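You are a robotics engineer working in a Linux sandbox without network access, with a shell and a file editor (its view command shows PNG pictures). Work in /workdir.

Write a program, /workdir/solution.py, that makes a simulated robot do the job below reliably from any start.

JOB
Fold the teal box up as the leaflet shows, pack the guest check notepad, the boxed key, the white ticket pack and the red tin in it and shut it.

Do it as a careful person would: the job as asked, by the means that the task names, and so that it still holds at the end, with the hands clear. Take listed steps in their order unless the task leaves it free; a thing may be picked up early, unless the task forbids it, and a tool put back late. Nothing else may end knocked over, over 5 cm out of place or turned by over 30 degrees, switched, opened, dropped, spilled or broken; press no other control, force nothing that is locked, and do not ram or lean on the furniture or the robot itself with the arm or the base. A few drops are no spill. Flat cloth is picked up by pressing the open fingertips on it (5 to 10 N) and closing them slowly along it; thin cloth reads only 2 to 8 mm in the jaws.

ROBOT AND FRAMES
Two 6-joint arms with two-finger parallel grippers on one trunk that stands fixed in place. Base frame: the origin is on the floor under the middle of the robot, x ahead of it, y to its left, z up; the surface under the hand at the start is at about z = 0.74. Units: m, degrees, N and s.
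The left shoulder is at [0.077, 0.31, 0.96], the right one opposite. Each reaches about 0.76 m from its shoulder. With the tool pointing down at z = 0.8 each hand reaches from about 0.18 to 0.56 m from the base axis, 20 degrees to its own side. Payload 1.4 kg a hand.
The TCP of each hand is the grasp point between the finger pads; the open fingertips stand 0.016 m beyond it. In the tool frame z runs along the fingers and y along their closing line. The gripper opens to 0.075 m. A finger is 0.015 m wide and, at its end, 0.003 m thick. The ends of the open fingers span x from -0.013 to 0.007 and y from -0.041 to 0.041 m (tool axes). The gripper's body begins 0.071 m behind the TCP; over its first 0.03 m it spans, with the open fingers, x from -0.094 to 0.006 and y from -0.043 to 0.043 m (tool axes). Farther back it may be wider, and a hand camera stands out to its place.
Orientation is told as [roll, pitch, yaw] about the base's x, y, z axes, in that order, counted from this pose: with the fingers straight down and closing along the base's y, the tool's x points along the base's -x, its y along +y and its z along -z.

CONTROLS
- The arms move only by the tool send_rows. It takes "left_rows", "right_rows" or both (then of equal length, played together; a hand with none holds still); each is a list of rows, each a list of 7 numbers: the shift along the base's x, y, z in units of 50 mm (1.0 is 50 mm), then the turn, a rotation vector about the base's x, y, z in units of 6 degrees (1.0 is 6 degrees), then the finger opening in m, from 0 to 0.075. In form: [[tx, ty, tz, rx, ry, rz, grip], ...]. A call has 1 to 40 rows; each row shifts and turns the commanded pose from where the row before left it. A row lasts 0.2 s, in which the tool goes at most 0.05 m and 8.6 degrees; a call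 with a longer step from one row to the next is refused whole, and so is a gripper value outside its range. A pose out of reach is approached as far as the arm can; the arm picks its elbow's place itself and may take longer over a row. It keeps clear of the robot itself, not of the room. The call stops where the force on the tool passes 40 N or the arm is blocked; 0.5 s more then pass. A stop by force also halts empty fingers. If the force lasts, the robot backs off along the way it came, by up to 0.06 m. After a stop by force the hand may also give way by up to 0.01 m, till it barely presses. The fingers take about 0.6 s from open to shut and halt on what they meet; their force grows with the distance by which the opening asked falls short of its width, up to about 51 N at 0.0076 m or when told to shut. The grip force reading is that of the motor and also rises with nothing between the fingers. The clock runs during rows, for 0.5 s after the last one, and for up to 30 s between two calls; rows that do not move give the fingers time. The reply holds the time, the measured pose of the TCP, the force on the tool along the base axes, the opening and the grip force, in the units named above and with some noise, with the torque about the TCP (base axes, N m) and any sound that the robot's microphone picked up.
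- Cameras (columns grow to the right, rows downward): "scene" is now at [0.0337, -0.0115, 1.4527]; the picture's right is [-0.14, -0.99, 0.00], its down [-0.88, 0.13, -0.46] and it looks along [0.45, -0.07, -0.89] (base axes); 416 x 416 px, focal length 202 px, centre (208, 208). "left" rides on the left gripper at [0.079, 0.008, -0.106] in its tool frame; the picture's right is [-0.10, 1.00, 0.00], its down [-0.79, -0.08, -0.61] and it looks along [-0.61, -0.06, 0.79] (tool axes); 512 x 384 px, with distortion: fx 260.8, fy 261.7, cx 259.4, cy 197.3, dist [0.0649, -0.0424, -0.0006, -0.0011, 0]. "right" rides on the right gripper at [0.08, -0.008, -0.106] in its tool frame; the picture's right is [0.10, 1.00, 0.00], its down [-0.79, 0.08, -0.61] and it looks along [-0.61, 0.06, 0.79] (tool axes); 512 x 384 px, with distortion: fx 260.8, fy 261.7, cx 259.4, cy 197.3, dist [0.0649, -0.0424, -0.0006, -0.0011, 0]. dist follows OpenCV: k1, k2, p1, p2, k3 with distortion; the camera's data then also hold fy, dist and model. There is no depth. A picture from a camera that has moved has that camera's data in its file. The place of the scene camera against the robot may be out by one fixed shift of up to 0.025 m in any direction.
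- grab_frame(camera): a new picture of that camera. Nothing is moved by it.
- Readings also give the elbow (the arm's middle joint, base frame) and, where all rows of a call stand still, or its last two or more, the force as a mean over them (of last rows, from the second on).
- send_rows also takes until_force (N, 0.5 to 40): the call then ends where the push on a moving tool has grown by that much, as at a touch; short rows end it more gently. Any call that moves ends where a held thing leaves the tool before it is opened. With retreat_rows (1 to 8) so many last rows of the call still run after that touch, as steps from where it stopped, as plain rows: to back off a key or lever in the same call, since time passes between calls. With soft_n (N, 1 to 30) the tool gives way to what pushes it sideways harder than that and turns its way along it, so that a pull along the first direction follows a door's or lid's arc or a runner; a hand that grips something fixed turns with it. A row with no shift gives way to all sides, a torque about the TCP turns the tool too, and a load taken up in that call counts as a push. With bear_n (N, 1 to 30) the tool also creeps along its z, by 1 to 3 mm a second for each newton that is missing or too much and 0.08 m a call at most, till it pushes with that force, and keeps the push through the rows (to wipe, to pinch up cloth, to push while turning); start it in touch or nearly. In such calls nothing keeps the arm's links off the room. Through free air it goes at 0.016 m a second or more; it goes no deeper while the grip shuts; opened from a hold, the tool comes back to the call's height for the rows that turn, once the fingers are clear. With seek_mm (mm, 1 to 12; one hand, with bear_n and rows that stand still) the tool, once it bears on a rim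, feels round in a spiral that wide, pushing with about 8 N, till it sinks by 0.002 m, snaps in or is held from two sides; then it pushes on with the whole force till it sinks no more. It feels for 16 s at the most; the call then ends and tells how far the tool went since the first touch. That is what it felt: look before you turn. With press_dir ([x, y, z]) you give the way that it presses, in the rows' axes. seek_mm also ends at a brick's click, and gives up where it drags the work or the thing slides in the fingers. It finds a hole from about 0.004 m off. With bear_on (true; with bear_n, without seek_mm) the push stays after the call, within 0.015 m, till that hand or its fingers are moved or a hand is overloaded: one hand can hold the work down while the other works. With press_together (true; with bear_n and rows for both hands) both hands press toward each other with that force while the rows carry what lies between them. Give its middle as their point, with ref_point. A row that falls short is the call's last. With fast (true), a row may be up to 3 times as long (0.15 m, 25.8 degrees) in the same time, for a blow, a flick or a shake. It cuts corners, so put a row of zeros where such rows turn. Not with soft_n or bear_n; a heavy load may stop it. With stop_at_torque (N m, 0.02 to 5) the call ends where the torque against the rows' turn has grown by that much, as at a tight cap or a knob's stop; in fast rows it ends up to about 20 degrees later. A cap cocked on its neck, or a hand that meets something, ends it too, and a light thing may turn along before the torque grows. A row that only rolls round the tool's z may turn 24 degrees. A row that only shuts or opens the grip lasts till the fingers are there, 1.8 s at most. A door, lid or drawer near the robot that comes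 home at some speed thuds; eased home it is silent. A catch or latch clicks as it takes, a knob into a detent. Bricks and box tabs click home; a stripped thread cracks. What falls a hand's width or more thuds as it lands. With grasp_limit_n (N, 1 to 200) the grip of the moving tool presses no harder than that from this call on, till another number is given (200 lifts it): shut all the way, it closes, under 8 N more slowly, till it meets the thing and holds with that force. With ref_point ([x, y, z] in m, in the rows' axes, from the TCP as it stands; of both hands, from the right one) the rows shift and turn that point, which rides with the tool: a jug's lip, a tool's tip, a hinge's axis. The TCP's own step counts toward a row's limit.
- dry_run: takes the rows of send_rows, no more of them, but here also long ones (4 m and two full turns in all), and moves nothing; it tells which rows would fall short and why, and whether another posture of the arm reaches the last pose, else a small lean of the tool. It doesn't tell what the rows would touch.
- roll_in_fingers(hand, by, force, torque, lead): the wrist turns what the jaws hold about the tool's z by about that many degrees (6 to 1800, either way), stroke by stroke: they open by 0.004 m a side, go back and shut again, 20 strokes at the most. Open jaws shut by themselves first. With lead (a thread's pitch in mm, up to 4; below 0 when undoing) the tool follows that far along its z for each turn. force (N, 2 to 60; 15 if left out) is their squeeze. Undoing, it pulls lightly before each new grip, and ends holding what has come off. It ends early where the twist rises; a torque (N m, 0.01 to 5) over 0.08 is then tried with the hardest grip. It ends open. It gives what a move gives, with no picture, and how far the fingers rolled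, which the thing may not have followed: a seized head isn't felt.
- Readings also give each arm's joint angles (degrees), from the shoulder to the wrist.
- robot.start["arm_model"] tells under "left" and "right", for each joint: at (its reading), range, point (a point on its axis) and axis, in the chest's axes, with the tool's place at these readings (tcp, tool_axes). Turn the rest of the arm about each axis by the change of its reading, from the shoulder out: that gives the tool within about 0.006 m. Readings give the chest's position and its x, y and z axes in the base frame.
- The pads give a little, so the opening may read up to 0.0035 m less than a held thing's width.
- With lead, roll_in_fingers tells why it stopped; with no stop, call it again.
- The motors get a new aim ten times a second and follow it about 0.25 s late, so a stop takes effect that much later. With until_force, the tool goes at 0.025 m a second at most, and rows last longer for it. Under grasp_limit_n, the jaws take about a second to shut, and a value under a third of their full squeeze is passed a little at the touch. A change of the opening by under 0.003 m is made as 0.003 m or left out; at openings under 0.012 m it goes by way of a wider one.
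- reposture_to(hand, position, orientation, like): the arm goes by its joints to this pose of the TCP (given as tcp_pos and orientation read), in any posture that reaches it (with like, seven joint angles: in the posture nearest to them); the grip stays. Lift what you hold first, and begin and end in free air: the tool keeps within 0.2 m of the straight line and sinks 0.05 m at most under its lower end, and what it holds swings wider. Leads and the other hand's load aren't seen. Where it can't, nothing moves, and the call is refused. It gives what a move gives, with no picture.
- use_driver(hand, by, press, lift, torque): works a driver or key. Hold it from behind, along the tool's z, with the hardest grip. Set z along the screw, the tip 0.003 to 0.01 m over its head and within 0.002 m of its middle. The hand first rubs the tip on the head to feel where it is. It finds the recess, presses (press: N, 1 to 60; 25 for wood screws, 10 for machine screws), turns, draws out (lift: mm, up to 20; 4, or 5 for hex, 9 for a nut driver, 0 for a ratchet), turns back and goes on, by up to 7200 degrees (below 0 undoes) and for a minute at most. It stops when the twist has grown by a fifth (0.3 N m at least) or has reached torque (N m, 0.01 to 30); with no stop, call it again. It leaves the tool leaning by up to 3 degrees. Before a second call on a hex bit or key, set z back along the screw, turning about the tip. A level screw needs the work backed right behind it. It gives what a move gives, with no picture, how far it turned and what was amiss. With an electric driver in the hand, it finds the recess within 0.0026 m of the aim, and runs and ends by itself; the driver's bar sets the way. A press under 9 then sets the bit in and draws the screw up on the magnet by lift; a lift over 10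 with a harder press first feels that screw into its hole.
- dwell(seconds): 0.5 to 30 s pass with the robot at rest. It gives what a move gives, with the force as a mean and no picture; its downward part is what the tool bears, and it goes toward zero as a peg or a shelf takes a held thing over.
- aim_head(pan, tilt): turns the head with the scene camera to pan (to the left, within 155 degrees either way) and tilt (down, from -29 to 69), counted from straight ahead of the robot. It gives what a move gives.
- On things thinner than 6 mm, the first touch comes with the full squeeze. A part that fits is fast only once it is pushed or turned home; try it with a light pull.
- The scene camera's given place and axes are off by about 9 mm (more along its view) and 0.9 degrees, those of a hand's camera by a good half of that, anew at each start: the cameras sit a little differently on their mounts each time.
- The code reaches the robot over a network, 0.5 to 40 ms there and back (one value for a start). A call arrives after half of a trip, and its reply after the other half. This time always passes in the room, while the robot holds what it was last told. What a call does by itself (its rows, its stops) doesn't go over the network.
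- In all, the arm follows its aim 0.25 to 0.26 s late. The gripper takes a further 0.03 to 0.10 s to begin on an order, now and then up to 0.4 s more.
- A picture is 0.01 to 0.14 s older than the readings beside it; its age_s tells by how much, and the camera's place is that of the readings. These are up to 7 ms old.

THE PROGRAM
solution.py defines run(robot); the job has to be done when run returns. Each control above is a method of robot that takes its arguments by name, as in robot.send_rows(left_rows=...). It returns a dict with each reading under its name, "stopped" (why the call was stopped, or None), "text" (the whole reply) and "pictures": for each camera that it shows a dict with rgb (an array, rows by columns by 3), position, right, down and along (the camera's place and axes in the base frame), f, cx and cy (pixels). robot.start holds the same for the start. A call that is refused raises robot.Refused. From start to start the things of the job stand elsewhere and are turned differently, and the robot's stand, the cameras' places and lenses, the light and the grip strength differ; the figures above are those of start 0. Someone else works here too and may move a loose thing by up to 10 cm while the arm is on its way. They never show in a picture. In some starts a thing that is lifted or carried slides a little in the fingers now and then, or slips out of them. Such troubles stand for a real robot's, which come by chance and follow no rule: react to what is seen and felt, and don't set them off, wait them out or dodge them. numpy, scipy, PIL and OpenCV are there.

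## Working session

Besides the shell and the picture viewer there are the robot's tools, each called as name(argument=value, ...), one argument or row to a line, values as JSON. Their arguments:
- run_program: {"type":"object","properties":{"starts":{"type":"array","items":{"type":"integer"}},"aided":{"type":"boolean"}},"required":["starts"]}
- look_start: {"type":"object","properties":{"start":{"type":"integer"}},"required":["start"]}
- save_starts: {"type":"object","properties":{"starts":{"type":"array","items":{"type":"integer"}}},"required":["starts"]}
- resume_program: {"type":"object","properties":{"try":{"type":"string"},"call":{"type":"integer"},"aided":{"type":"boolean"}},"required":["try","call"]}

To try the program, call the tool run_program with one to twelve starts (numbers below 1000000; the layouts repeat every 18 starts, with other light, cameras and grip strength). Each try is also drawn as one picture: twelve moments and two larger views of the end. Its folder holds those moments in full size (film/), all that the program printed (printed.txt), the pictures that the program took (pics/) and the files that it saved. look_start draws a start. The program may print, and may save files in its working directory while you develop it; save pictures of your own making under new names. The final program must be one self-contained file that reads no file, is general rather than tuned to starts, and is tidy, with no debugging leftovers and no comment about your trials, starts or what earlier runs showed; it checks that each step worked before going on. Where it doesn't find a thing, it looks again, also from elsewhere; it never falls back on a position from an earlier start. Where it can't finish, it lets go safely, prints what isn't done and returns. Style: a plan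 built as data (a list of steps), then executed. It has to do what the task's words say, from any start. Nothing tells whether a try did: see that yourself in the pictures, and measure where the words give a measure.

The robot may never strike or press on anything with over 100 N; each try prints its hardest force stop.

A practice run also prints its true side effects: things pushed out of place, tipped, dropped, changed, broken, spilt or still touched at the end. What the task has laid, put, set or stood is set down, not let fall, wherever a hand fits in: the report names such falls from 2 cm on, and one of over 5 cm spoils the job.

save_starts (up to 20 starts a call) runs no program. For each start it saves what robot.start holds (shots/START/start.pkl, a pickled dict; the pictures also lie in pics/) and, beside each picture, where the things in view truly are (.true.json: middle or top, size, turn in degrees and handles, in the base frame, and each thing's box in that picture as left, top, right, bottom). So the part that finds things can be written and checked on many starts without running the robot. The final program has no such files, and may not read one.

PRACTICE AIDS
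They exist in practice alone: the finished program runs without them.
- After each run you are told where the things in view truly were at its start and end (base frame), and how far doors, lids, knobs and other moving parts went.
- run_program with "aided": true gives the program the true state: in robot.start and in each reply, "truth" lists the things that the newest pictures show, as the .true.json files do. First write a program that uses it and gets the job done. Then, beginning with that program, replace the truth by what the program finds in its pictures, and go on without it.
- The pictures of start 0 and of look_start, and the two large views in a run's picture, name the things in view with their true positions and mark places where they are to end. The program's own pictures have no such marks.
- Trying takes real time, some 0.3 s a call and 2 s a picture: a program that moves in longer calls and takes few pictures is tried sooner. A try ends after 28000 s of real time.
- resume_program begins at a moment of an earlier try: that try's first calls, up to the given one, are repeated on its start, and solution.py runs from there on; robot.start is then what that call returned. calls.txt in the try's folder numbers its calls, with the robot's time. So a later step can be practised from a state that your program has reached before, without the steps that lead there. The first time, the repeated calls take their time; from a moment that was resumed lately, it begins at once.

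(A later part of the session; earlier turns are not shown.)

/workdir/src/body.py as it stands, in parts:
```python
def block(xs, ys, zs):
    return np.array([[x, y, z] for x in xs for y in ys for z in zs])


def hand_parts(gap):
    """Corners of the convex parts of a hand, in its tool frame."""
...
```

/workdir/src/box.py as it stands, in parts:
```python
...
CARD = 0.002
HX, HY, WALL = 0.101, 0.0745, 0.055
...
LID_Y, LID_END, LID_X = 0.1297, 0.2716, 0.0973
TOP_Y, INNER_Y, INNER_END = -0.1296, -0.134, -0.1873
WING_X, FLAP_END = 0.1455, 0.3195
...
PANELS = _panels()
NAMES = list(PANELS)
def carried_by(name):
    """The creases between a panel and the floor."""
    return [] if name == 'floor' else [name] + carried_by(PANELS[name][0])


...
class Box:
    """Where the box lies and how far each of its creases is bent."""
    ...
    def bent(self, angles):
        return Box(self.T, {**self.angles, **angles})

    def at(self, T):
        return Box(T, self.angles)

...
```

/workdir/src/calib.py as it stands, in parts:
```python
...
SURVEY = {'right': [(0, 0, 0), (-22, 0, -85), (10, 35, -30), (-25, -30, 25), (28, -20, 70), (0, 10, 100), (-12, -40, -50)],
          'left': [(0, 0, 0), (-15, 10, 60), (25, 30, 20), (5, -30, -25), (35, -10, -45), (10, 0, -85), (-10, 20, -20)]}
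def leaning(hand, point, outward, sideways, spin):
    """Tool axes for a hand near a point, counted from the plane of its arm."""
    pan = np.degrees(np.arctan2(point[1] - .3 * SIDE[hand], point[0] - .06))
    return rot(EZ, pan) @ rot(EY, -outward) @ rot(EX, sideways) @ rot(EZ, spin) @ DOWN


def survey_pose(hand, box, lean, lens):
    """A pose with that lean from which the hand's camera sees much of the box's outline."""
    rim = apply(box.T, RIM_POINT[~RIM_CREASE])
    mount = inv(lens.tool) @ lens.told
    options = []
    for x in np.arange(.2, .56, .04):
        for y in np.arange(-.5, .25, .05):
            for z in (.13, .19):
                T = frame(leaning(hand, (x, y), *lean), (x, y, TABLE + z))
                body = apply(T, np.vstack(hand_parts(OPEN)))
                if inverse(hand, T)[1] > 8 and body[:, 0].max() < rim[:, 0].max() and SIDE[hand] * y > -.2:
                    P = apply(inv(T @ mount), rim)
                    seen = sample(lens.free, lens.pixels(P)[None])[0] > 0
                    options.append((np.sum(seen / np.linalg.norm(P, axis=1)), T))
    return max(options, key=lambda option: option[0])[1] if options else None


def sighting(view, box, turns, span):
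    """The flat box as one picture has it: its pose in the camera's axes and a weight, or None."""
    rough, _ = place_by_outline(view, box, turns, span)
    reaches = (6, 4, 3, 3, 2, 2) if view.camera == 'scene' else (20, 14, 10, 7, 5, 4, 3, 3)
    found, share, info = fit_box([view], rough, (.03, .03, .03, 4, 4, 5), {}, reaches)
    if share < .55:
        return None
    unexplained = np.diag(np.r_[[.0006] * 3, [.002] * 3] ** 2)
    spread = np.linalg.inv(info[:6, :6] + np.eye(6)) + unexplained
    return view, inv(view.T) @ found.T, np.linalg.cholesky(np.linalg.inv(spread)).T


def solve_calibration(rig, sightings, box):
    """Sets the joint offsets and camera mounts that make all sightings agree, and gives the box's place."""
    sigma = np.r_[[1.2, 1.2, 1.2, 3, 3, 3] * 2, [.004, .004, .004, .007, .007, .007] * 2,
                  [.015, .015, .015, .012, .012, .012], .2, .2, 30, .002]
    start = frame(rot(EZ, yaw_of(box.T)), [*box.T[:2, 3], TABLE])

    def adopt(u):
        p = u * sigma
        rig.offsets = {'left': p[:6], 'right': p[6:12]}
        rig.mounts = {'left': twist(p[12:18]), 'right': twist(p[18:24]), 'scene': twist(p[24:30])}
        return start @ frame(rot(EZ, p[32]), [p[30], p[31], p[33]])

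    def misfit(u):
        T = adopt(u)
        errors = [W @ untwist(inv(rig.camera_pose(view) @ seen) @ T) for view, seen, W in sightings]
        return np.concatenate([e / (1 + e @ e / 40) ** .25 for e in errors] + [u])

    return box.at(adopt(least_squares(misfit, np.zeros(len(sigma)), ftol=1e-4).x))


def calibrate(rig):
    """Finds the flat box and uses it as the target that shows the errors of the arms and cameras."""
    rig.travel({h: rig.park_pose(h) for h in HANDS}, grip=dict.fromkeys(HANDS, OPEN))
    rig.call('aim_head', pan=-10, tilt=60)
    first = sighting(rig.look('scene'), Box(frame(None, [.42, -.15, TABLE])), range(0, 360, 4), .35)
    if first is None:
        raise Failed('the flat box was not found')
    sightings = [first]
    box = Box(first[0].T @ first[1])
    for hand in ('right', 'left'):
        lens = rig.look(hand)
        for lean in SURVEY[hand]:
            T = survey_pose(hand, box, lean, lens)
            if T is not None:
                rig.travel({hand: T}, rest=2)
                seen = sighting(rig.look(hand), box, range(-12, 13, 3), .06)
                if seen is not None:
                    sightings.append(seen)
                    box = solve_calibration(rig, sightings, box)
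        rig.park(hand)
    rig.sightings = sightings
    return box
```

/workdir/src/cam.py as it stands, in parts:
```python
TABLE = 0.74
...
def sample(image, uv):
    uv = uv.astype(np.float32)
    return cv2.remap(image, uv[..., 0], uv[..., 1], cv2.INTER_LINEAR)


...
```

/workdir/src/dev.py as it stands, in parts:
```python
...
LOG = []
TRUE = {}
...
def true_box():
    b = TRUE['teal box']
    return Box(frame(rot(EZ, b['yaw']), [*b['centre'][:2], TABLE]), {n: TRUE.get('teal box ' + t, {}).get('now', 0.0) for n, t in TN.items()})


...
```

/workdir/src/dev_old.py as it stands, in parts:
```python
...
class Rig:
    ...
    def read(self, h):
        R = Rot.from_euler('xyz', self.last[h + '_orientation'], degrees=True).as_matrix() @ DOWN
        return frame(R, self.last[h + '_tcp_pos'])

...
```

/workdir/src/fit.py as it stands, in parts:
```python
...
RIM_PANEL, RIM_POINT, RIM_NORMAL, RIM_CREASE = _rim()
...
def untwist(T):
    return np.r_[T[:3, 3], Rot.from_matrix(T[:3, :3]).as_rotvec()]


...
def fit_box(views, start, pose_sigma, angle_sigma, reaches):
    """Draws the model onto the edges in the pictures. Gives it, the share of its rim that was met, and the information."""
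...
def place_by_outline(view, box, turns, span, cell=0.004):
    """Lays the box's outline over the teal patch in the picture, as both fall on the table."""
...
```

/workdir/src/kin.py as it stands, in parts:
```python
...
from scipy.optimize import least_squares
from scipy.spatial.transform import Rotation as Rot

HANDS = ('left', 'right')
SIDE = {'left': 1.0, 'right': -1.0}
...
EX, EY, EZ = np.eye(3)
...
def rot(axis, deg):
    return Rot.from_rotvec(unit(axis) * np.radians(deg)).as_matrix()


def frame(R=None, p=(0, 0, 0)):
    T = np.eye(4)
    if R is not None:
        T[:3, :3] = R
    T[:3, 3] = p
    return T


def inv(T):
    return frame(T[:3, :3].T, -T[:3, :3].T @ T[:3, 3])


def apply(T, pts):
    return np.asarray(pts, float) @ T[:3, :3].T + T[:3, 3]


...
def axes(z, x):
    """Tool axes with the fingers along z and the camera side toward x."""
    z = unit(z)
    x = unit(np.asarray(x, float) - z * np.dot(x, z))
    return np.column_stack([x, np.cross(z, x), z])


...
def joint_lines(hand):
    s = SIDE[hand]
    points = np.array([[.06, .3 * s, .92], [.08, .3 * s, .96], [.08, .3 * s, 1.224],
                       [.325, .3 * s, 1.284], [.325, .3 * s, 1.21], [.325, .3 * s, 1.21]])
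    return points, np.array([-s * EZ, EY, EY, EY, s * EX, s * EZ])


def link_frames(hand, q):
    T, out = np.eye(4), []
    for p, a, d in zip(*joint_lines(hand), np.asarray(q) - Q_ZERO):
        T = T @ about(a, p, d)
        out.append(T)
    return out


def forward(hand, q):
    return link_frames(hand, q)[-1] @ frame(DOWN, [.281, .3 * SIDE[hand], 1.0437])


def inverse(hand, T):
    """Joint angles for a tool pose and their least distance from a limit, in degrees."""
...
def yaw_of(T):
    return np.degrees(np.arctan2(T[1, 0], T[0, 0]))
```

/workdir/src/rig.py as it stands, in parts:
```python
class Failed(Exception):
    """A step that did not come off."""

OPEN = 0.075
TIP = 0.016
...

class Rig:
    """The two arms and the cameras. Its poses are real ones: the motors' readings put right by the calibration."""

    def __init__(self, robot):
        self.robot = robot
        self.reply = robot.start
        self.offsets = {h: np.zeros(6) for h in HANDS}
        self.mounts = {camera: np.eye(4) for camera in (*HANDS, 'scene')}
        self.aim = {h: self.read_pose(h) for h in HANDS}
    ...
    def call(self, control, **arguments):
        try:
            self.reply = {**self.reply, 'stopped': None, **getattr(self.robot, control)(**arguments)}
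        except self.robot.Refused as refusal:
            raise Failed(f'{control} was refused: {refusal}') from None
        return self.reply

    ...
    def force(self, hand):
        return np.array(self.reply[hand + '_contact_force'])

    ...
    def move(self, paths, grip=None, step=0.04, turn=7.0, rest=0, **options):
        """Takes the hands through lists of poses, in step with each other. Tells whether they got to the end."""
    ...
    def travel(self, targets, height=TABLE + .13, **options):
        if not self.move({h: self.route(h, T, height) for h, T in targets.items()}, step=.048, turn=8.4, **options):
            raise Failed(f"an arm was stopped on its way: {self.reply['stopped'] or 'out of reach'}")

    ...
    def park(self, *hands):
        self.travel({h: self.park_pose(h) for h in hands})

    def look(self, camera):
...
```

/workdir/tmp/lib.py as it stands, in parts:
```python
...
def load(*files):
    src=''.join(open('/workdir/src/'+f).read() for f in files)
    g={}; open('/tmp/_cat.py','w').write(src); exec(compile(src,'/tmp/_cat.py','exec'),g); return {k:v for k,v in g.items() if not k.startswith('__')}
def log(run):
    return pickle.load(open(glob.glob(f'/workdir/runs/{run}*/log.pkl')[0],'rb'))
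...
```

```bash
cd /workdir; python3 - <<'E'
p='src/calib.py';s=open(p).read()
a=s.index("def survey_pose");b=s.index("def sighting")
s=s[:a]+'''def survey_pose(hand, box, lean, lens):
    """A pose with that lean from which the hand's camera sees much of the box's outline, widely spread."""
    rim = apply(box.T, RIM_POINT[~RIM_CREASE])
    mount = inv(lens.tool) @ lens.told
    options = []
    for point in block(np.arange(.24, .56, .04), np.arange(-.5, .25, .05), (TABLE + .13, TABLE + .19)):
        T = frame(leaning(hand, point, *lean), point)
        if joint_room(hand, T) > 8 and apply(T, HAND_CORNERS)[:, 0].max() < rim[:, 0].max():
            P = apply(inv(T @ mount), rim)
            uv = lens.pixels(P)
            seen = sample(lens.free, uv[None])[0] > 0
            if seen.sum() > 30:
                options.append((np.sum(seen / np.linalg.norm(P, axis=1)) * np.linalg.det(np.cov(uv[seen].T)) ** .5, T))
    return max(options, key=lambda option: option[0])[1] if options else None


def finger_ends(hand):
    """The points of the open fingers that the hand's camera sees as their ends."""
    return block((.0035,), np.array([-1, 1]) * (OPEN / 2 + .0021) - .001 * SIDE[hand], (.014,))


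def finger_pixels(views):
    """The ends of what stays dark in all of a hand's pictures."""
    view, pixels = views[0], []
    light = np.percentile([v.smooth[..., 1] for v in views], 60, axis=0)
    for u, v in np.round(view.pixels(apply(inv(view.told) @ view.tool, finger_ends(view.camera)))).astype(int):
        patch = cv2.resize(light[v - 35:v + 35, u - 30:u + 30], None, fx=4, fy=4, interpolation=cv2.INTER_CUBIC)
        labels, _ = ndimage.label(patch < np.mean(np.percentile(patch, (3, 60))))
        rows, columns = np.nonzero(labels == np.bincount(labels[-1], minlength=2)[1:].argmax() + 1)
        end = rows < rows.min() + 20
        pixels.append([u - 30 + (columns[end].mean() - 1.5) / 4, v - 35 + (rows[end].mean() - 1.5) / 4])
    return np.array(pixels)


'''+s[b:]
s=s.replace("np.r_[[.0006] * 3, [.002] * 3]","np.r_[[.001] * 3, [.0035] * 3]")
s=s.replace("def solve_calibration(rig, sightings, box):","def solve_calibration(rig, sightings, fingers, box):")
s=s.replace("""        return np.concatenate([e / (1""","""        errors += [(view.pixels(apply(inv(view.told @ rig.mounts[view.camera]) @ view.tool, finger_ends(view.camera))) - uv).ravel()
                   for view, uv in fingers]
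        return np.concatenate([e / (1""")
s=s.replace("[.004, .004, .004, .007, .007, .007] * 2","[.005, .005, .007, .007, .007, .007] * 2").replace("[.015, .015, .015, .012, .012, .012]","[.02, .02, .02, .012, .012, .012]")
a=s.index("    sightings = [first]")
s=s[:a]+'''    sightings, fingers = [first], []
    box = Box(first[0].T @ first[1])
    for hand in ('right', 'left'):
        views = [rig.look(hand)]
        for lean in SURVEY[hand]:
            T = survey_pose(hand, box, lean, views[0])
            if T is not None:
                rig.travel({hand: T}, rest=2)
                views.append(rig.look(hand))
                seen = sighting(views[-1], box, range(-12, 13, 3), .06)
                if seen is not None:
                    sightings.append(seen)
                    box = solve_calibration(rig, sightings, fingers, box)
        fingers.append((views[0], finger_pixels(views)))
        rig.park(hand)
    return solve_calibration(rig, sightings, fingers, box)
'''
open(p,'w').write(s)
p='src/rig.py';s=open(p).read()
a=s.index("OPEN = 0.075");b=s.index("class Rig")
s=s[:a].rstrip()+"\n\n\n"+s[b:]
open(p,'w').write(s)
p='src/kin.py';s=open(p).read()
s=s.replace("from scipy.spatial.transform","from scipy.spatial import ConvexHull\nfrom scipy.spatial.transform")
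open(p,'w').write(s)
p='src/body.py';s=open(p).read()
s="""

OPEN, TIP = 0.075, 0.016
STIFFNESS = np.array([80, 80, 80, 10, 10, 10.0])


def tip_pose(R, point, y=0.0):
    \"\"\"The tool pose that has the end of the fingers, y off their middle, at a point.\"\"\"
    return frame(R, np.asarray(point) - R @ np.array([0, y, TIP]))


def loaded(hand, T, force, y=0.0):
    \"\"\"The pose to ask for so that the soft arm, standing at T, presses there with its fingertips.\"\"\"
    q, point = inverse(hand, T)[0], apply(T, [0, y, TIP])
    torques = [np.dot(F[:3, :3] @ axis, np.cross(point - apply(F, hub), force))
               for F, hub, axis in zip(link_frames(hand, q), *joint_lines(hand))]
    return forward(hand, q + np.degrees(torques / STIFFNESS)) @ inv(forward(hand, q)) @ T


def joint_room(hand, T):
    \"\"\"By about how many degrees a pose keeps within the arm's limits and off the robot's own trunk.\"\"\"
    q, margin = inverse(hand, T)
    camera = apply(T, [.085, 0, -.115])[:2] - [.06, .3 * SIDE[hand]]
    return min(margin, 77 - q[0], 300 * (np.linalg.norm(camera) - .115))
"""+s+"""

HAND_CORNERS = np.vstack(hand_parts(OPEN))


@functools.lru_cache(None)
def hand_faces(gap):
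    return [ConvexHull(part).equations for part in hand_parts(gap)]


def hand_clearance(T, gap, points):
    \"\"\"About how far the hand keeps from a cloud of points.\"\"\"
    P = apply(inv(T), points)
    P = P[np.linalg.norm(P - [0, 0, -.09], axis=1) < .17]
    return min((P @ E[:, :3].T + E[:, 3]).max(1).min() for E in hand_faces(round(gap, 3))) if len(P) else .03
"""
open(p,'w').write(s)
p='src/kin.py';s=open(p).read()
open(p,'w').write("import functools\nimport itertools\n\n"+s)
E
cat > src/job.py <<'E'


SPAN = {'side': WALL, 'wing': WING_X - LID_X, 'flap': FLAP_END - LID_END, 'top': TOP_Y - INNER_END}


def crease_frame(box, name, along=0.0):
    """Axes on a crease: x the way its panel points when flat, y along the crease, z off the panel it hangs on."""
    parent, point, axis, _ = PANELS[name]
    return box.frames[parent] @ frame(np.column_stack([np.cross(axis, EZ), -axis, EZ]), point + along * np.abs(axis))


def on_crease(K, lean, slant, flip):
    """Tool axes with the jaws closing across a crease: leaning in over it, slanting along it, the camera to either end."""
    return K[:3, :3] @ rot(EY, -lean) @ rot(EX, slant) @ axes(-EZ, flip * EY)


class Job:
    def __init__(self, rig):
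        self.rig = rig
        self.box = None

    def obstacles(self, without=()):
        keep = [k for k, name in enumerate(NAMES) if name not in without]
        F = np.array([self.box.frames[n] for n in NAMES])[RIM_PANEL]
        P = np.einsum('nij,nj->ni', F[:, :3, :3], RIM_POINT) + F[:, :3, 3]
        return P[np.isin(RIM_PANEL, keep) & (P[:, 2] > TABLE + .012)]

    def room(self, hand, poses, gap, obstacles):
        joints = min(joint_room(hand, T) for T in poses)
        if joints < 0:
            return joints - 100
        body = np.vstack(hand_parts(gap)[8:])
        return min(joints, *(1000 * min(hand_clearance(T, gap, obstacles), apply(T, body)[:, 2].min() - TABLE - .018) for T in poses))

    def choose(self, what, options):
        """options: (room, awkwardness, value)."""
        room, _, value = max(options, key=lambda o: min(o[0], 10) - o[1])
        print('  choose', what, round(room, 1), value if not isinstance(value, np.ndarray) else '')
        if room < 0:
            raise Failed(f'no hand gets at {what}')
        return value

    def observe(self, *cameras, unsure=None):
        views = [self.rig.look(camera) for camera in cameras]
        sigma = {**{n: 4 if abs(a) > 3 else .5 for n, a in self.box.angles.items()}, **(unsure or {})}
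        box = self.box
        if 'scene' in cameras:
            box, _ = place_by_outline(views[cameras.index('scene')], box, range(-12, 13, 3), .05)
        self.box, share, _ = fit_box(views, box, (.015, .015, .0015, .4, .4, 5), sigma, (20, 14, 10, 7, 5, 4, 3, 3))
        return share

    def fold_flap(self, name, places, hands=HANDS, top=40, hold=8):
        rig, length = self.rig, SPAN[name.rstrip('+-')]
        inside = OPEN - length - .007
        others = self.obstacles([n for n in NAMES if name in carried_by(n)])

        def pose(K, lean, gap, slant, flip, x=-inside, z=CARD / 2):
            return tip_pose(on_crease(K, lean, slant, flip), apply(K, [x, 0, z]), -flip * gap / 2)

        def options():
            for hand, along, slant, flip in itertools.product(hands, places, (0, -15, 15, -30, 30), (1, -1)):
                K = crease_frame(self.box, name, along)
                poses = [pose(K, 0, OPEN, slant, flip), pose(K, top, .06, slant, flip), pose(K, 0, OPEN, slant, flip, z=.07)]
                yield self.room(hand, poses, OPEN, others), abs(slant) / 10 + 10 * abs(along - places[0]), (hand, along, slant, flip)

        hand, along, slant, flip = self.choose(name, options())
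        rig.travel({hand: pose(crease_frame(self.box, name, along), 0, OPEN, slant, flip, z=.08)}, grip={hand: OPEN}, rest=2)
        self.observe(hand, 'scene')
        K = crease_frame(self.box, name, along)

        def pressing(lean, gap, force=16, x=-inside):
            return loaded(hand, pose(K, lean, gap, slant, flip, x), -force * EZ, -flip * gap / 2)

        rig.move({hand: [pose(K, 0, OPEN, slant, flip, z=.012)]}, step=.03, rest=1)
        for stroke in range(7):
            rig.move({hand: [pressing(-2, OPEN)]}, step=.015, rest=1)
            rig.move({hand: [pressing(-2, OPEN - .008)]}, grip={hand: 0}, grasp_limit_n=12, rest=4)
            gap = rig.gap(hand)
            self.trace(hand, K, flip, f'{name} {stroke} pinch')
            for lean in (top / 2, top):
                rig.move({hand: [pressing(a, gap) for a in np.linspace(lean - top / 2, lean, 4)[1:]]}, turn=4, rest=1)
                gap = rig.gap(hand)
                self.trace(hand, K, flip, f'{name} {stroke} lean {lean}')
            if gap < .012:
                break
            rig.move({hand: [pressing(top, OPEN, 10)]}, grip={hand: OPEN})
            rig.move({hand: [pressing(a, OPEN, 10) for a in np.linspace(top, 0, 4)[1:]]})
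        rig.move({hand: [pressing(top, 0, 5, -.002)]}, grip={hand: 0}, grasp_limit_n=40, step=.01, rest=2)
        rig.call('dwell', seconds=hold)
        self.trace(hand, K, flip, f'{name} held')
        rig.move({hand: [pressing(a, 0, 3, -.002) for a in np.linspace(top, -5, 4)[1:]]})
        rig.move({hand: [pose(K, -5, .05, slant, flip, -.018, .012)]}, grip={hand: .05}, rest=2)
        rig.move({hand: [pose(K, 0, .05, slant, flip, -.018, .11)]}, rest=2)
        self.box = self.box.bent({name: 76})
        self.observe(hand, 'scene', unsure={name: 20})
E
cat >> src/dev.py <<'E'


JOB = [None]
_observe = Job.observe


def _obs(self, *a, **kw):
    before = self.box
    share = _observe(self, *a, **kw)
    t = true_box()
    if not hasattr(self, 'shift'):
        self.shift = self.box.T @ inv(t.T)
    e = untwist(inv(self.shift @ t.T) @ self.box.T) * [1000, 1000, 1000, 57.3, 57.3, 57.3]
    print(f'  see #{len(LOG)}', self.box.T[:2, 3], round(yaw_of(self.box.T), 1), 'share', round(share, 2), 'err', e.round(1), {n: (round(a), round(t.angles[n])) for n, a in self.box.angles.items() if abs(a) > 3 or abs(t.angles[n]) > 3})
    LOG[-1].update(guess=(before.T, before.angles), seen=(self.box.T, self.box.angles), observe=(a, kw), shift=self.shift)
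    if USE_TRUE_ANGLES:
        if abs(e[:2]).max() > 6:
            self.box = self.box.at(self.shift @ t.T)
        self.box = self.box.bent(t.angles)
    LOG[-1]['state'] = snapshot(self)
    return share


def snapshot(job):
    return dict({k: v for k, v in vars(job).items() if k not in ('rig', 'box')}, box=(job.box.T, job.box.angles), grip=dict(job.rig.grip), true=dict(TRUE))


def _trace(self, hand, K, flip, tag):
    rig = self.rig
    g = rig.gap(hand)
    tips = apply(inv(K) @ rig.pose(hand), [[0, -flip * g / 2, TIP], [0, flip * g / 2, TIP]])[:, ::2] * 1000
    F = K[:3, :3].T @ rig.force(hand)
    if TRACE:
        rig.call('grab_frame', camera=hand)
    t = true_box()
    print(f'   #{len(LOG)}', tag, 'tips', tips.ravel().round(), 'gap', round(g * 1000, 1), 'F', F.round(), *([{n: round(a) for n, a in t.angles.items() if abs(a) > 2}, TRUE['teal box']['centre']] if TRACE else []))


USE_TRUE_ANGLES = True
TRACE = True
Job.observe = _obs
Job.trace = _trace


def begin(rig):
    job = Job(rig)
    if RESUME:
        import base64
        r = pickle.loads(base64.b64decode(RESUME))
        rig.offsets, rig.mounts, rig.aim = r['offsets'], r['mounts'], r['aim']
        s = dict(r['state'])
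        rig.grip = s.pop('grip')
        TRUE.update(s.pop('true'))
        job.box = Box(*s.pop('box'))
        vars(job).update(s)
        LOG.extend({'control': 'none', 'text': ''} for _ in range(r['n']))
    return job
E
cat > build.sh <<'E'
#!/bin/bash
# build.sh EXPERIMENT [RUN CALL]
cd /workdir/src; cat $(cat ORDER) dev.py $1 > ../solution.py
python3 - "$2" "$3" >> ../solution.py <<'P'
import sys,pickle,glob,base64
if sys.argv[1]:
    n=int(sys.argv[2]);r=pickle.load(open(glob.glob(f'/workdir/runs/{sys.argv[1]}*/log.pkl')[0],'rb'))[n-1]
    print('\n\nRESUME =',repr(base64.b64encode(pickle.dumps(dict({k:r[k] for k in('offsets','mounts','aim','state')},n=n))).decode()))
else: print('\n\nRESUME = None')
P
python3 -m py_compile ../solution.py
E
echo kin.py body.py cam.py box.py fit.py rig.py calib.py job.py > src/ORDER
sed -i "s/^CORE=.*/CORE=open('\/workdir\/src\/ORDER').read().split()/" tmp/lib.py
cat > src/e9.py <<'E'


def main(rig):
    job = begin(rig)
    if not RESUME:
        job.box = calibrate(rig)
        for h in HANDS:
            print(h, rig.offsets[h], untwist(rig.mounts[h]) * [1000, 1000, 1000, 57, 57, 57])
        job.observe('scene')
    job.fold_flap('side-', (0, -.03, .03))
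    job.fold_flap('side+', (0, -.03, .03))
E
./build.sh e9.py
```

```text
(no output)
```

run_program(
  starts=[0],
  aided=true,
)

```text
start 0: the program ran to its end; ended at 72 s after 36 calls; force stops 0; side effects: none; picture: runs/014_start0/film.png
truly, at the start (base frame, m): teal box middle [0.442, -0.293, 0.741], turned -3.0 degrees; guest check notepad middle [0.525, 0.176, 0.748], turned 109.0 degrees; teal box inside top [0.442, -0.292, 0.742], turned -3.0 degrees; boxed key middle [0.41, 0.143, 0.748], turned -101.0 degrees; white ticket pack middle [0.635, 0.149, 0.748], turned 20.0 degrees; red tin middle [0.408, 0.257, 0.748], turned 173.0 degrees; teal box left back ear middle [0.318, -0.186, 0.741], turned to 0.0 degrees (shut 90.0, open 0.0); teal box left lid wing middle [0.332, -0.084, 0.741], turned to 0.0 degrees (shut 90.0, open 0.0); teal box left side middle [0.313, -0.288, 0.741], turned to 0.0 degrees (shut 90.0, open 0.0); teal box back wall middle [0.446, -0.191, 0.741], turned to -0.0 degrees (shut 90.0, open 0.0); teal box lid middle [0.451, -0.093, 0.741], turned to 0.0 degrees (shut 90.0, open 0.0); teal box left front ear middle [0.309, -0.389, 0.741], turned to -0.0 degrees (shut 90.0, open 0.0); teal box lid flap middle [0.455, 0.001, 0.741], turned to -0.0 degrees (shut 90.0, open 0.0); teal box front wall middle [0.437, -0.396, 0.741], turned to -0.0 degrees (shut 90.0, open 0.0); teal box right back ear middle [0.575, -0.198, 0.741], turned to 0.0 degrees (shut 90.0, open 0.0); teal box right lid wing middle [0.57, -0.095, 0.741], turned to 0.0 degrees (shut 90.0, open 0.0)
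truly, at the end (base frame, m): teal box middle [0.442, -0.293, 0.741], turned -3.0 degrees; guest check notepad middle [0.525, 0.176, 0.748], turned 109.0 degrees; teal box inside top [0.442, -0.292, 0.742], turned -3.0 degrees; boxed key middle [0.41, 0.143, 0.748], turned -101.0 degrees; white ticket pack middle [0.635, 0.149, 0.748], turned 20.0 degrees; red tin middle [0.408, 0.257, 0.748], turned 173.0 degrees; teal box left front ear middle [0.309, -0.389, 0.741], turned to -0.0 degrees (shut 90.0, open 0.0); teal box left side middle [0.313, -0.288, 0.741], turned to 0.0 degrees (shut 90.0, open 0.0); teal box inner wall middle [0.434, -0.455, 0.741], turned to -0.0 degrees (shut 90.0, open 0.0); teal box wall top middle [0.436, -0.425, 0.741], turned to -0.0 degrees (shut 90.0, open 0.0); short divider middle [0.366, -0.625, 0.755], turned -90.0 degrees; teal box front wall middle [0.437, -0.396, 0.741], turned to -0.0 degrees (shut 90.0, open 0.0); short divider middle [0.4, -0.625, 0.755], turned -90.0 degrees; divider rest middle [0.4, -0.625, 0.746], turned -90.0 degrees; long divider middle [0.434, -0.625, 0.755], turned -90.0 degrees; teal box left back ear middle [0.318, -0.186, 0.741], turned to 0.0 degrees (shut 90.0, open 0.0)
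truly, parts that move: teal box left back ear turns from 90 (shut) to 0 (open) degrees: 0 at the start, 0 to 0 on the way, 0 at the end; teal box left lid wing turns from 90 (shut) to 0 (open) degrees: 0 at the start, 0 to 0 on the way, 0 at the end; teal box left side turns from 90 (shut) to 0 (open) degrees: 0 at the start, 0 to 0 on the way, 0 at the end; teal box back wall turns from 90 (shut) to 0 (open) degrees: -0 at the start, -0 to -0 on the way, -0 at the end; teal box lid turns from 90 (shut) to 0 (open) degrees: 0 at the start, 0 to 0 on the way, 0 at the end; teal box left front ear turns from 90 (shut) to 0 (open) degrees: -0 at the start, -0 to -0 on the way, -0 at the end; teal box lid flap turns from 90 (shut) to 0 (open) degrees: -0 at the start, -0 to -0 on the way, -0 at the end; teal box front wall turns from 90 (shut) to 0 (open) degrees: -0 at the start, -0 to -0 on the way, -0 at the end
left [ 0.604  0.34  -0.072 -1.887  1.455  0.732] [4.372 1.384 2.852 0.066 0.189 0.254]
right [ 0.513 -0.783  0.869 -1.784  1.915  2.245] [  2.759  -2.568 -11.206  -0.013  -0.66   -0.388]
  see #36 [ 0.445 -0.296] -3.1 share 0.89 err [ 0.  0. -0. -0.  0. -0.] {}
  choose side- 8.8 ('right', 0, 0, 1)
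Traceback (most recent call last):
  File "solution.py", line 811, in run
    main(rig)
    ~~~~^^^^^
  File "solution.py", line 882, in main
    job.fold_flap('side-', (0, -.03, .03))
    ~~~~~~~~~~~~~^^^^^^^^^^^^^^^^^^^^^^^^^
  File "solution.py", line 734, in fold_flap
    rig.travel({hand: pose(crease_frame(self.box, name, along), 0, OPEN, slant, flip, z=.08)}, grip={hand: OPEN}, rest=2)
    ~~~~~~~~~~^^^^^^^^^^^^^^^^^^^^^^^^^^^^^^^^^^^^^^^^^^^^^^^^^^^^^^^^^^^^^^^^^^^^^^^^^^^^^^^^^^^^^^^^^^^^^^^^^^^^^^^^^^^
  File "solution.py", line 542, in travel
    if not self.move({h: self.route(h, T, height) for h, T in targets.items()}, step=.048, turn=8.4, **options):
           ~~~~~~~~~^^^^^^^^^^^^^^^^^^^^^^^^^^^^^^^^^^^^^^^^^^^^^^^^^^^^^^^^^^^^^^^^^^^^^^^^^^^^^^^^^^^^^^^^^^^
  File "solution.py", line 511, in move
    pieces = max(max(np.linalg.norm(way[i + 1][:3, 3] - way[i][:3, 3]) / step,
  File "solution.py", line 512, in <genexpr>
    np.linalg.norm(turn_between(way[i], way[i + 1])) / turn, 1) for way in legs.values())
                   ~~~~~~~~~~~~^^^^^^^^^^^^^^^^^^^^
  File "solution.py", line 52, in turn_between
    return np.degrees(Rot.from_matrix(B[:3, :3] @ A[:3, :3].T).as_rotvec())
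                      ~~~~~~~~~~~~~~~^^^^^^^^^^^^^^^^^^^^^^^^^
  File "scipy/spatial/transform/_rotation.pyx", line 1143, in scipy.spatial.transform._rotation.Rotation.from_matrix
ValueError: Non-positive determinant (left-handed or null coordinate frame) in rotation matrix 0: [[-0.921 -0.385  0.058]
 [-0.385  0.923  0.012]
 [ 0.058  0.012  0.998]].
```

```bash
cd /workdir; cut -c1-200 runs/014*/printed.txt | head -40
```

```text
left [ 0.604  0.34  -0.072 -1.887  1.455  0.732] [4.372 1.384 2.852 0.066 0.189 0.254]
right [ 0.513 -0.783  0.869 -1.784  1.915  2.245] [  2.759  -2.568 -11.206  -0.013  -0.66   -0.388]
  see #36 [ 0.445 -0.296] -3.1 share 0.89 err [ 0.  0. -0. -0.  0. -0.] {}
  choose side- 8.8 ('right', 0, 0, 1)
Traceback (most recent call last):
  File "solution.py", line 811, in run
    main(rig)
    ~~~~^^^^^
  File "solution.py", line 882, in main
    job.fold_flap('side-', (0, -.03, .03))
    ~~~~~~~~~~~~~^^^^^^^^^^^^^^^^^^^^^^^^^
  File "solution.py", line 734, in fold_flap
    rig.travel({hand: pose(crease_frame(self.box, name, along), 0, OPEN, slant, flip, z=.08)}, grip={hand: OPEN}, rest=2)
    ~~~~~~~~~~^^^^^^^^^^^^^^^^^^^^^^^^^^^^^^^^^^^^^^^^^^^^^^^^^^^^^^^^^^^^^^^^^^^^^^^^^^^^^^^^^^^^^^^^^^^^^^^^^^^^^^^^^^^
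  File "solution.py", line 542, in travel
    if not self.move({h: self.route(h, T, height) for h, T in targets.items()}, step=.048, turn=8.4, **options):
           ~~~~~~~~~^^^^^^^^^^^^^^^^^^^^^^^^^^^^^^^^^^^^^^^^^^^^^^^^^^^^^^^^^^^^^^^^^^^^^^^^^^^^^^^^^^^^^^^^^^^
  File "solution.py", line 511, in move
    pieces = max(max(np.linalg.norm(way[i + 1][:3, 3] - way[i][:3, 3]) / step,
  File "solution.py", line 512, in <genexpr>
    np.linalg.norm(turn_between(way[i], way[i + 1])) / turn, 1) for way in legs.values())
                   ~~~~~~~~~~~~^^^^^^^^^^^^^^^^^^^^
  File "solution.py", line 52, in turn_between
    return np.degrees(Rot.from_matrix(B[:3, :3] @ A[:3, :3].T).as_rotvec())
                      ~~~~~~~~~~~~~~~^^^^^^^^^^^^^^^^^^^^^^^^^
  File "scipy/spatial/transform/_rotation.pyx", line 1143, in scipy.spatial.transform._rotation.Rotation.from_matrix
ValueError: Non-positive determinant (left-handed or null coordinate frame) in rotation matrix 0: [[-0.921 -0.385  0.058]
 [-0.385  0.923  0.012]
 [ 0.058  0.012  0.998]].
```

```bash
cd /workdir && ls -la . src tmp runs | head -100 && cat build.sh && wc -l src/*
```

```text
.:
total 84
drwxr-xr-x  9 agent agent  4096 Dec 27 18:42 .
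drwxr-xr-x 22 root  root   4096 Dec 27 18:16 ..
drwxr-xr-x  2 agent agent  4096 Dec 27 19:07 __pycache__
-rwxr-xr-x  1 agent agent   511 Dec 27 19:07 build.sh
drwxr-xr-x  2 agent agent  4096 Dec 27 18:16 pics
drwxr-xr-x 18 agent agent  4096 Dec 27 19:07 runs
drwxr-xr-x 20 agent agent  4096 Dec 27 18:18 shots
-rw-r--r--  1 agent agent 40079 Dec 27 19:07 solution.py
drwxr-xr-x  2 agent agent  4096 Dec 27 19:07 src
drwxr-xr-x  3 agent agent  4096 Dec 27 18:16 start0
drwxr-xr-x  2 agent agent  4096 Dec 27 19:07 tmp

runs:
total 72
drwxr-xr-x 18 agent agent 4096 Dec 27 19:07 .
drwxr-xr-x  9 agent agent 4096 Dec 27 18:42 ..
drwxr-xr-x  3 agent agent 4096 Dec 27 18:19 002_start1
drwxr-xr-x  4 agent agent 4096 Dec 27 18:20 003_start0
drwxr-xr-x  4 agent agent 4096 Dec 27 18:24 004_start15
drwxr-xr-x  4 agent agent 4096 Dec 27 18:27 005_start15
drwxr-xr-x  4 agent agent 4096 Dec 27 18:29 006_start15
drwxr-xr-x  4 agent agent 4096 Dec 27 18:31 007_start15
drwxr-xr-x  4 agent agent 4096 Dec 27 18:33 008_start15
drwxr-xr-x  4 agent agent 4096 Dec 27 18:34 009_start15
drwxr-xr-x  4 agent agent 4096 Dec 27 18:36 010_start15
drwxr-xr-x  4 agent agent 4096 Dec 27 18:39 011_start15
drwxr-xr-x  4 agent agent 4096 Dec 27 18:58 012_start0
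drwxr-xr-x  4 agent agent 4096 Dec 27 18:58 012_start5
drwxr-xr-x  4 agent agent 4096 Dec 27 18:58 012_start8
drwxr-xr-x  4 agent agent 4096 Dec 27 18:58 012_start9
drwxr-xr-x  4 agent agent 4096 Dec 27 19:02 013_start5
drwxr-xr-x  4 agent agent 4096 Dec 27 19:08 014_start0

src:
total 112
drwxr-xr-x 2 agent agent 4096 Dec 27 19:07 .
drwxr-xr-x 9 agent agent 4096 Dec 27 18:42 ..
-rw-r--r-- 1 agent agent   59 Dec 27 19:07 ORDER
-rw-r--r-- 1 agent agent 2858 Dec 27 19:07 body.py
-rw-r--r-- 1 agent agent 3646 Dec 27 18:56 box.py
-rw-r--r-- 1 agent agent 5417 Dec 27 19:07 calib.py
-rw-r--r-- 1 agent agent 2816 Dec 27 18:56 cam.py
-rw-r--r-- 1 agent agent 4140 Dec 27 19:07 dev.py
-rw-r--r-- 1 agent agent 4202 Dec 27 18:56 dev_old.py
-rw-r--r-- 1 agent agent 1372 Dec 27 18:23 e1.py
-rw-r--r-- 1 agent agent 1680 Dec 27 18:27 e2.py
-rw-r--r-- 1 agent agent 1971 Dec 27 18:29 e3.py
-rw-r--r-- 1 agent agent 1678 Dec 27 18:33 e4.py
-rw-r--r-- 1 agent agent 2320 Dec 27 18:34 e5.py
-rw-r--r-- 1 agent agent 1816 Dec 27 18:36 e6.py
-rw-r--r-- 1 agent agent  393 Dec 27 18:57 e7.py
-rw-r--r-- 1 agent agent  969 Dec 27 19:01 e8.py
-rw-r--r-- 1 agent agent  323 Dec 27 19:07 e9.py
-rw-r--r-- 1 agent agent 7079 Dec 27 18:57 fit.py
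-rw-r--r-- 1 agent agent 4990 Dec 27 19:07 job.py
-rw-r--r-- 1 agent agent 3458 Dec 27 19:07 kin.py
-rw-r--r-- 1 agent agent 5336 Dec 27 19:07 rig.py

tmp:
total 36496
drwxr-xr-x 2 agent agent     4096 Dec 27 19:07 .
drwxr-xr-x 9 agent agent     4096 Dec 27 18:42 ..
-rw-r--r-- 1 agent agent   528276 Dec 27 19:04 a.png
-rw-r--r-- 1 agent agent     1080 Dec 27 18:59 c1.py
-rw-r--r-- 1 agent agent     1434 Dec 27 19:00 c2.py
-rw-r--r-- 1 agent agent      745 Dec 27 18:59 c3.py
-rw-r--r-- 1 agent agent      800 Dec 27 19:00 c4.py
-rw-r--r-- 1 agent agent     1014 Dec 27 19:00 c5.py
-rw-r--r-- 1 agent agent      806 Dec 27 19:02 c6.py
-rw-r--r-- 1 agent agent     1544 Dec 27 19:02 c7.py
-rw-r--r-- 1 agent agent     1812 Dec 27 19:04 c8.py
-rw-r--r-- 1 agent agent      923 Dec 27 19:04 c9.py
-rw-r--r-- 1 agent agent 31316426 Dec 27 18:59 cal.pkl
-rw-r--r-- 1 agent agent     2417 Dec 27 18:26 errfit.py
-rw-r--r-- 1 agent agent     1500 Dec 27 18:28 fing.py
-rw-r--r-- 1 agent agent    13082 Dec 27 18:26 fit004.pkl
-rw-r--r-- 1 agent agent     3654 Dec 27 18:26 flatfit.py
-rw-r--r-- 1 agent agent     1239 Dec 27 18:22 kin0.py
-rw-r--r-- 1 agent agent      624 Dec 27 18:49 lay.py
-rw-r--r-- 1 agent agent     2087 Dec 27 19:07 lib.py
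-rw-r--r-- 1 agent agent  2683075 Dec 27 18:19 m0.png
-rw-r--r-- 1 agent agent  2661252 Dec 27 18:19 m1.png
-rw-r--r-- 1 agent agent      571 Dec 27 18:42 maps.py
-rw-r--r-- 1 agent agent      650 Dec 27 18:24 mont.py
-rw-r--r-- 1 agent agent      532 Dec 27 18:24 o1.py
-rw-r--r-- 1 agent agent     3037 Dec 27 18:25 o2.py
-rw-r--r-- 1 agent agent     1062 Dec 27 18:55 ov.py
-rw-r--r-- 1 agent agent      472 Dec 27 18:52 reach.py
-rw-r--r-- 1 agent agent    48953 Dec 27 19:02 s13.pkl
-rw-r--r-- 1 agent agent      689 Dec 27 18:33 stiff.py
-rw-r--r-- 1 agent agent      955 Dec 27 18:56 t1.py
-rw-r--r-- 1 agent agent     1017 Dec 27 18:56 t2.py
-rw-r--r-- 1 agent agent     1240 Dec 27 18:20 tab.py
#!/bin/bash
# build.sh EXPERIMENT [RUN CALL]
cd /workdir/src; cat $(cat ORDER) dev.py $1 > ../solution.py
python3 - "$2" "$3" >> ../solution.py <<'P'
import sys,pickle,glob,base64
if sys.argv[1]:
    n=int(sys.argv[2]);r=pickle.load(open(glob.glob(f'/workdir/runs/{sys.argv[1]}*/log.pkl')[0],'rb'))[n-1]
    print('\n\nRESUME =',repr(base64.b64encode(pickle.dumps(dict({k:r[k] for k in('offsets','mounts','aim','state')},n=n))).decode()))
else: print('\n\nRESUME = None')
P
python3 -m py_compile ../solution.py
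    1 src/ORDER
   63 src/body.py
   79 src/box.py
  104 src/calib.py
   65 src/cam.py
  110 src/dev.py
  112 src/dev_old.py
   27 src/e1.py
   34 src/e2.py
   42 src/e3.py
   36 src/e4.py
   53 src/e5.py
   43 src/e6.py
    9 src/e7.py
   26 src/e8.py
   11 src/e9.py
  131 src/fit.py
   95 src/job.py
  113 src/kin.py
  112 src/rig.py
 1266 total
```

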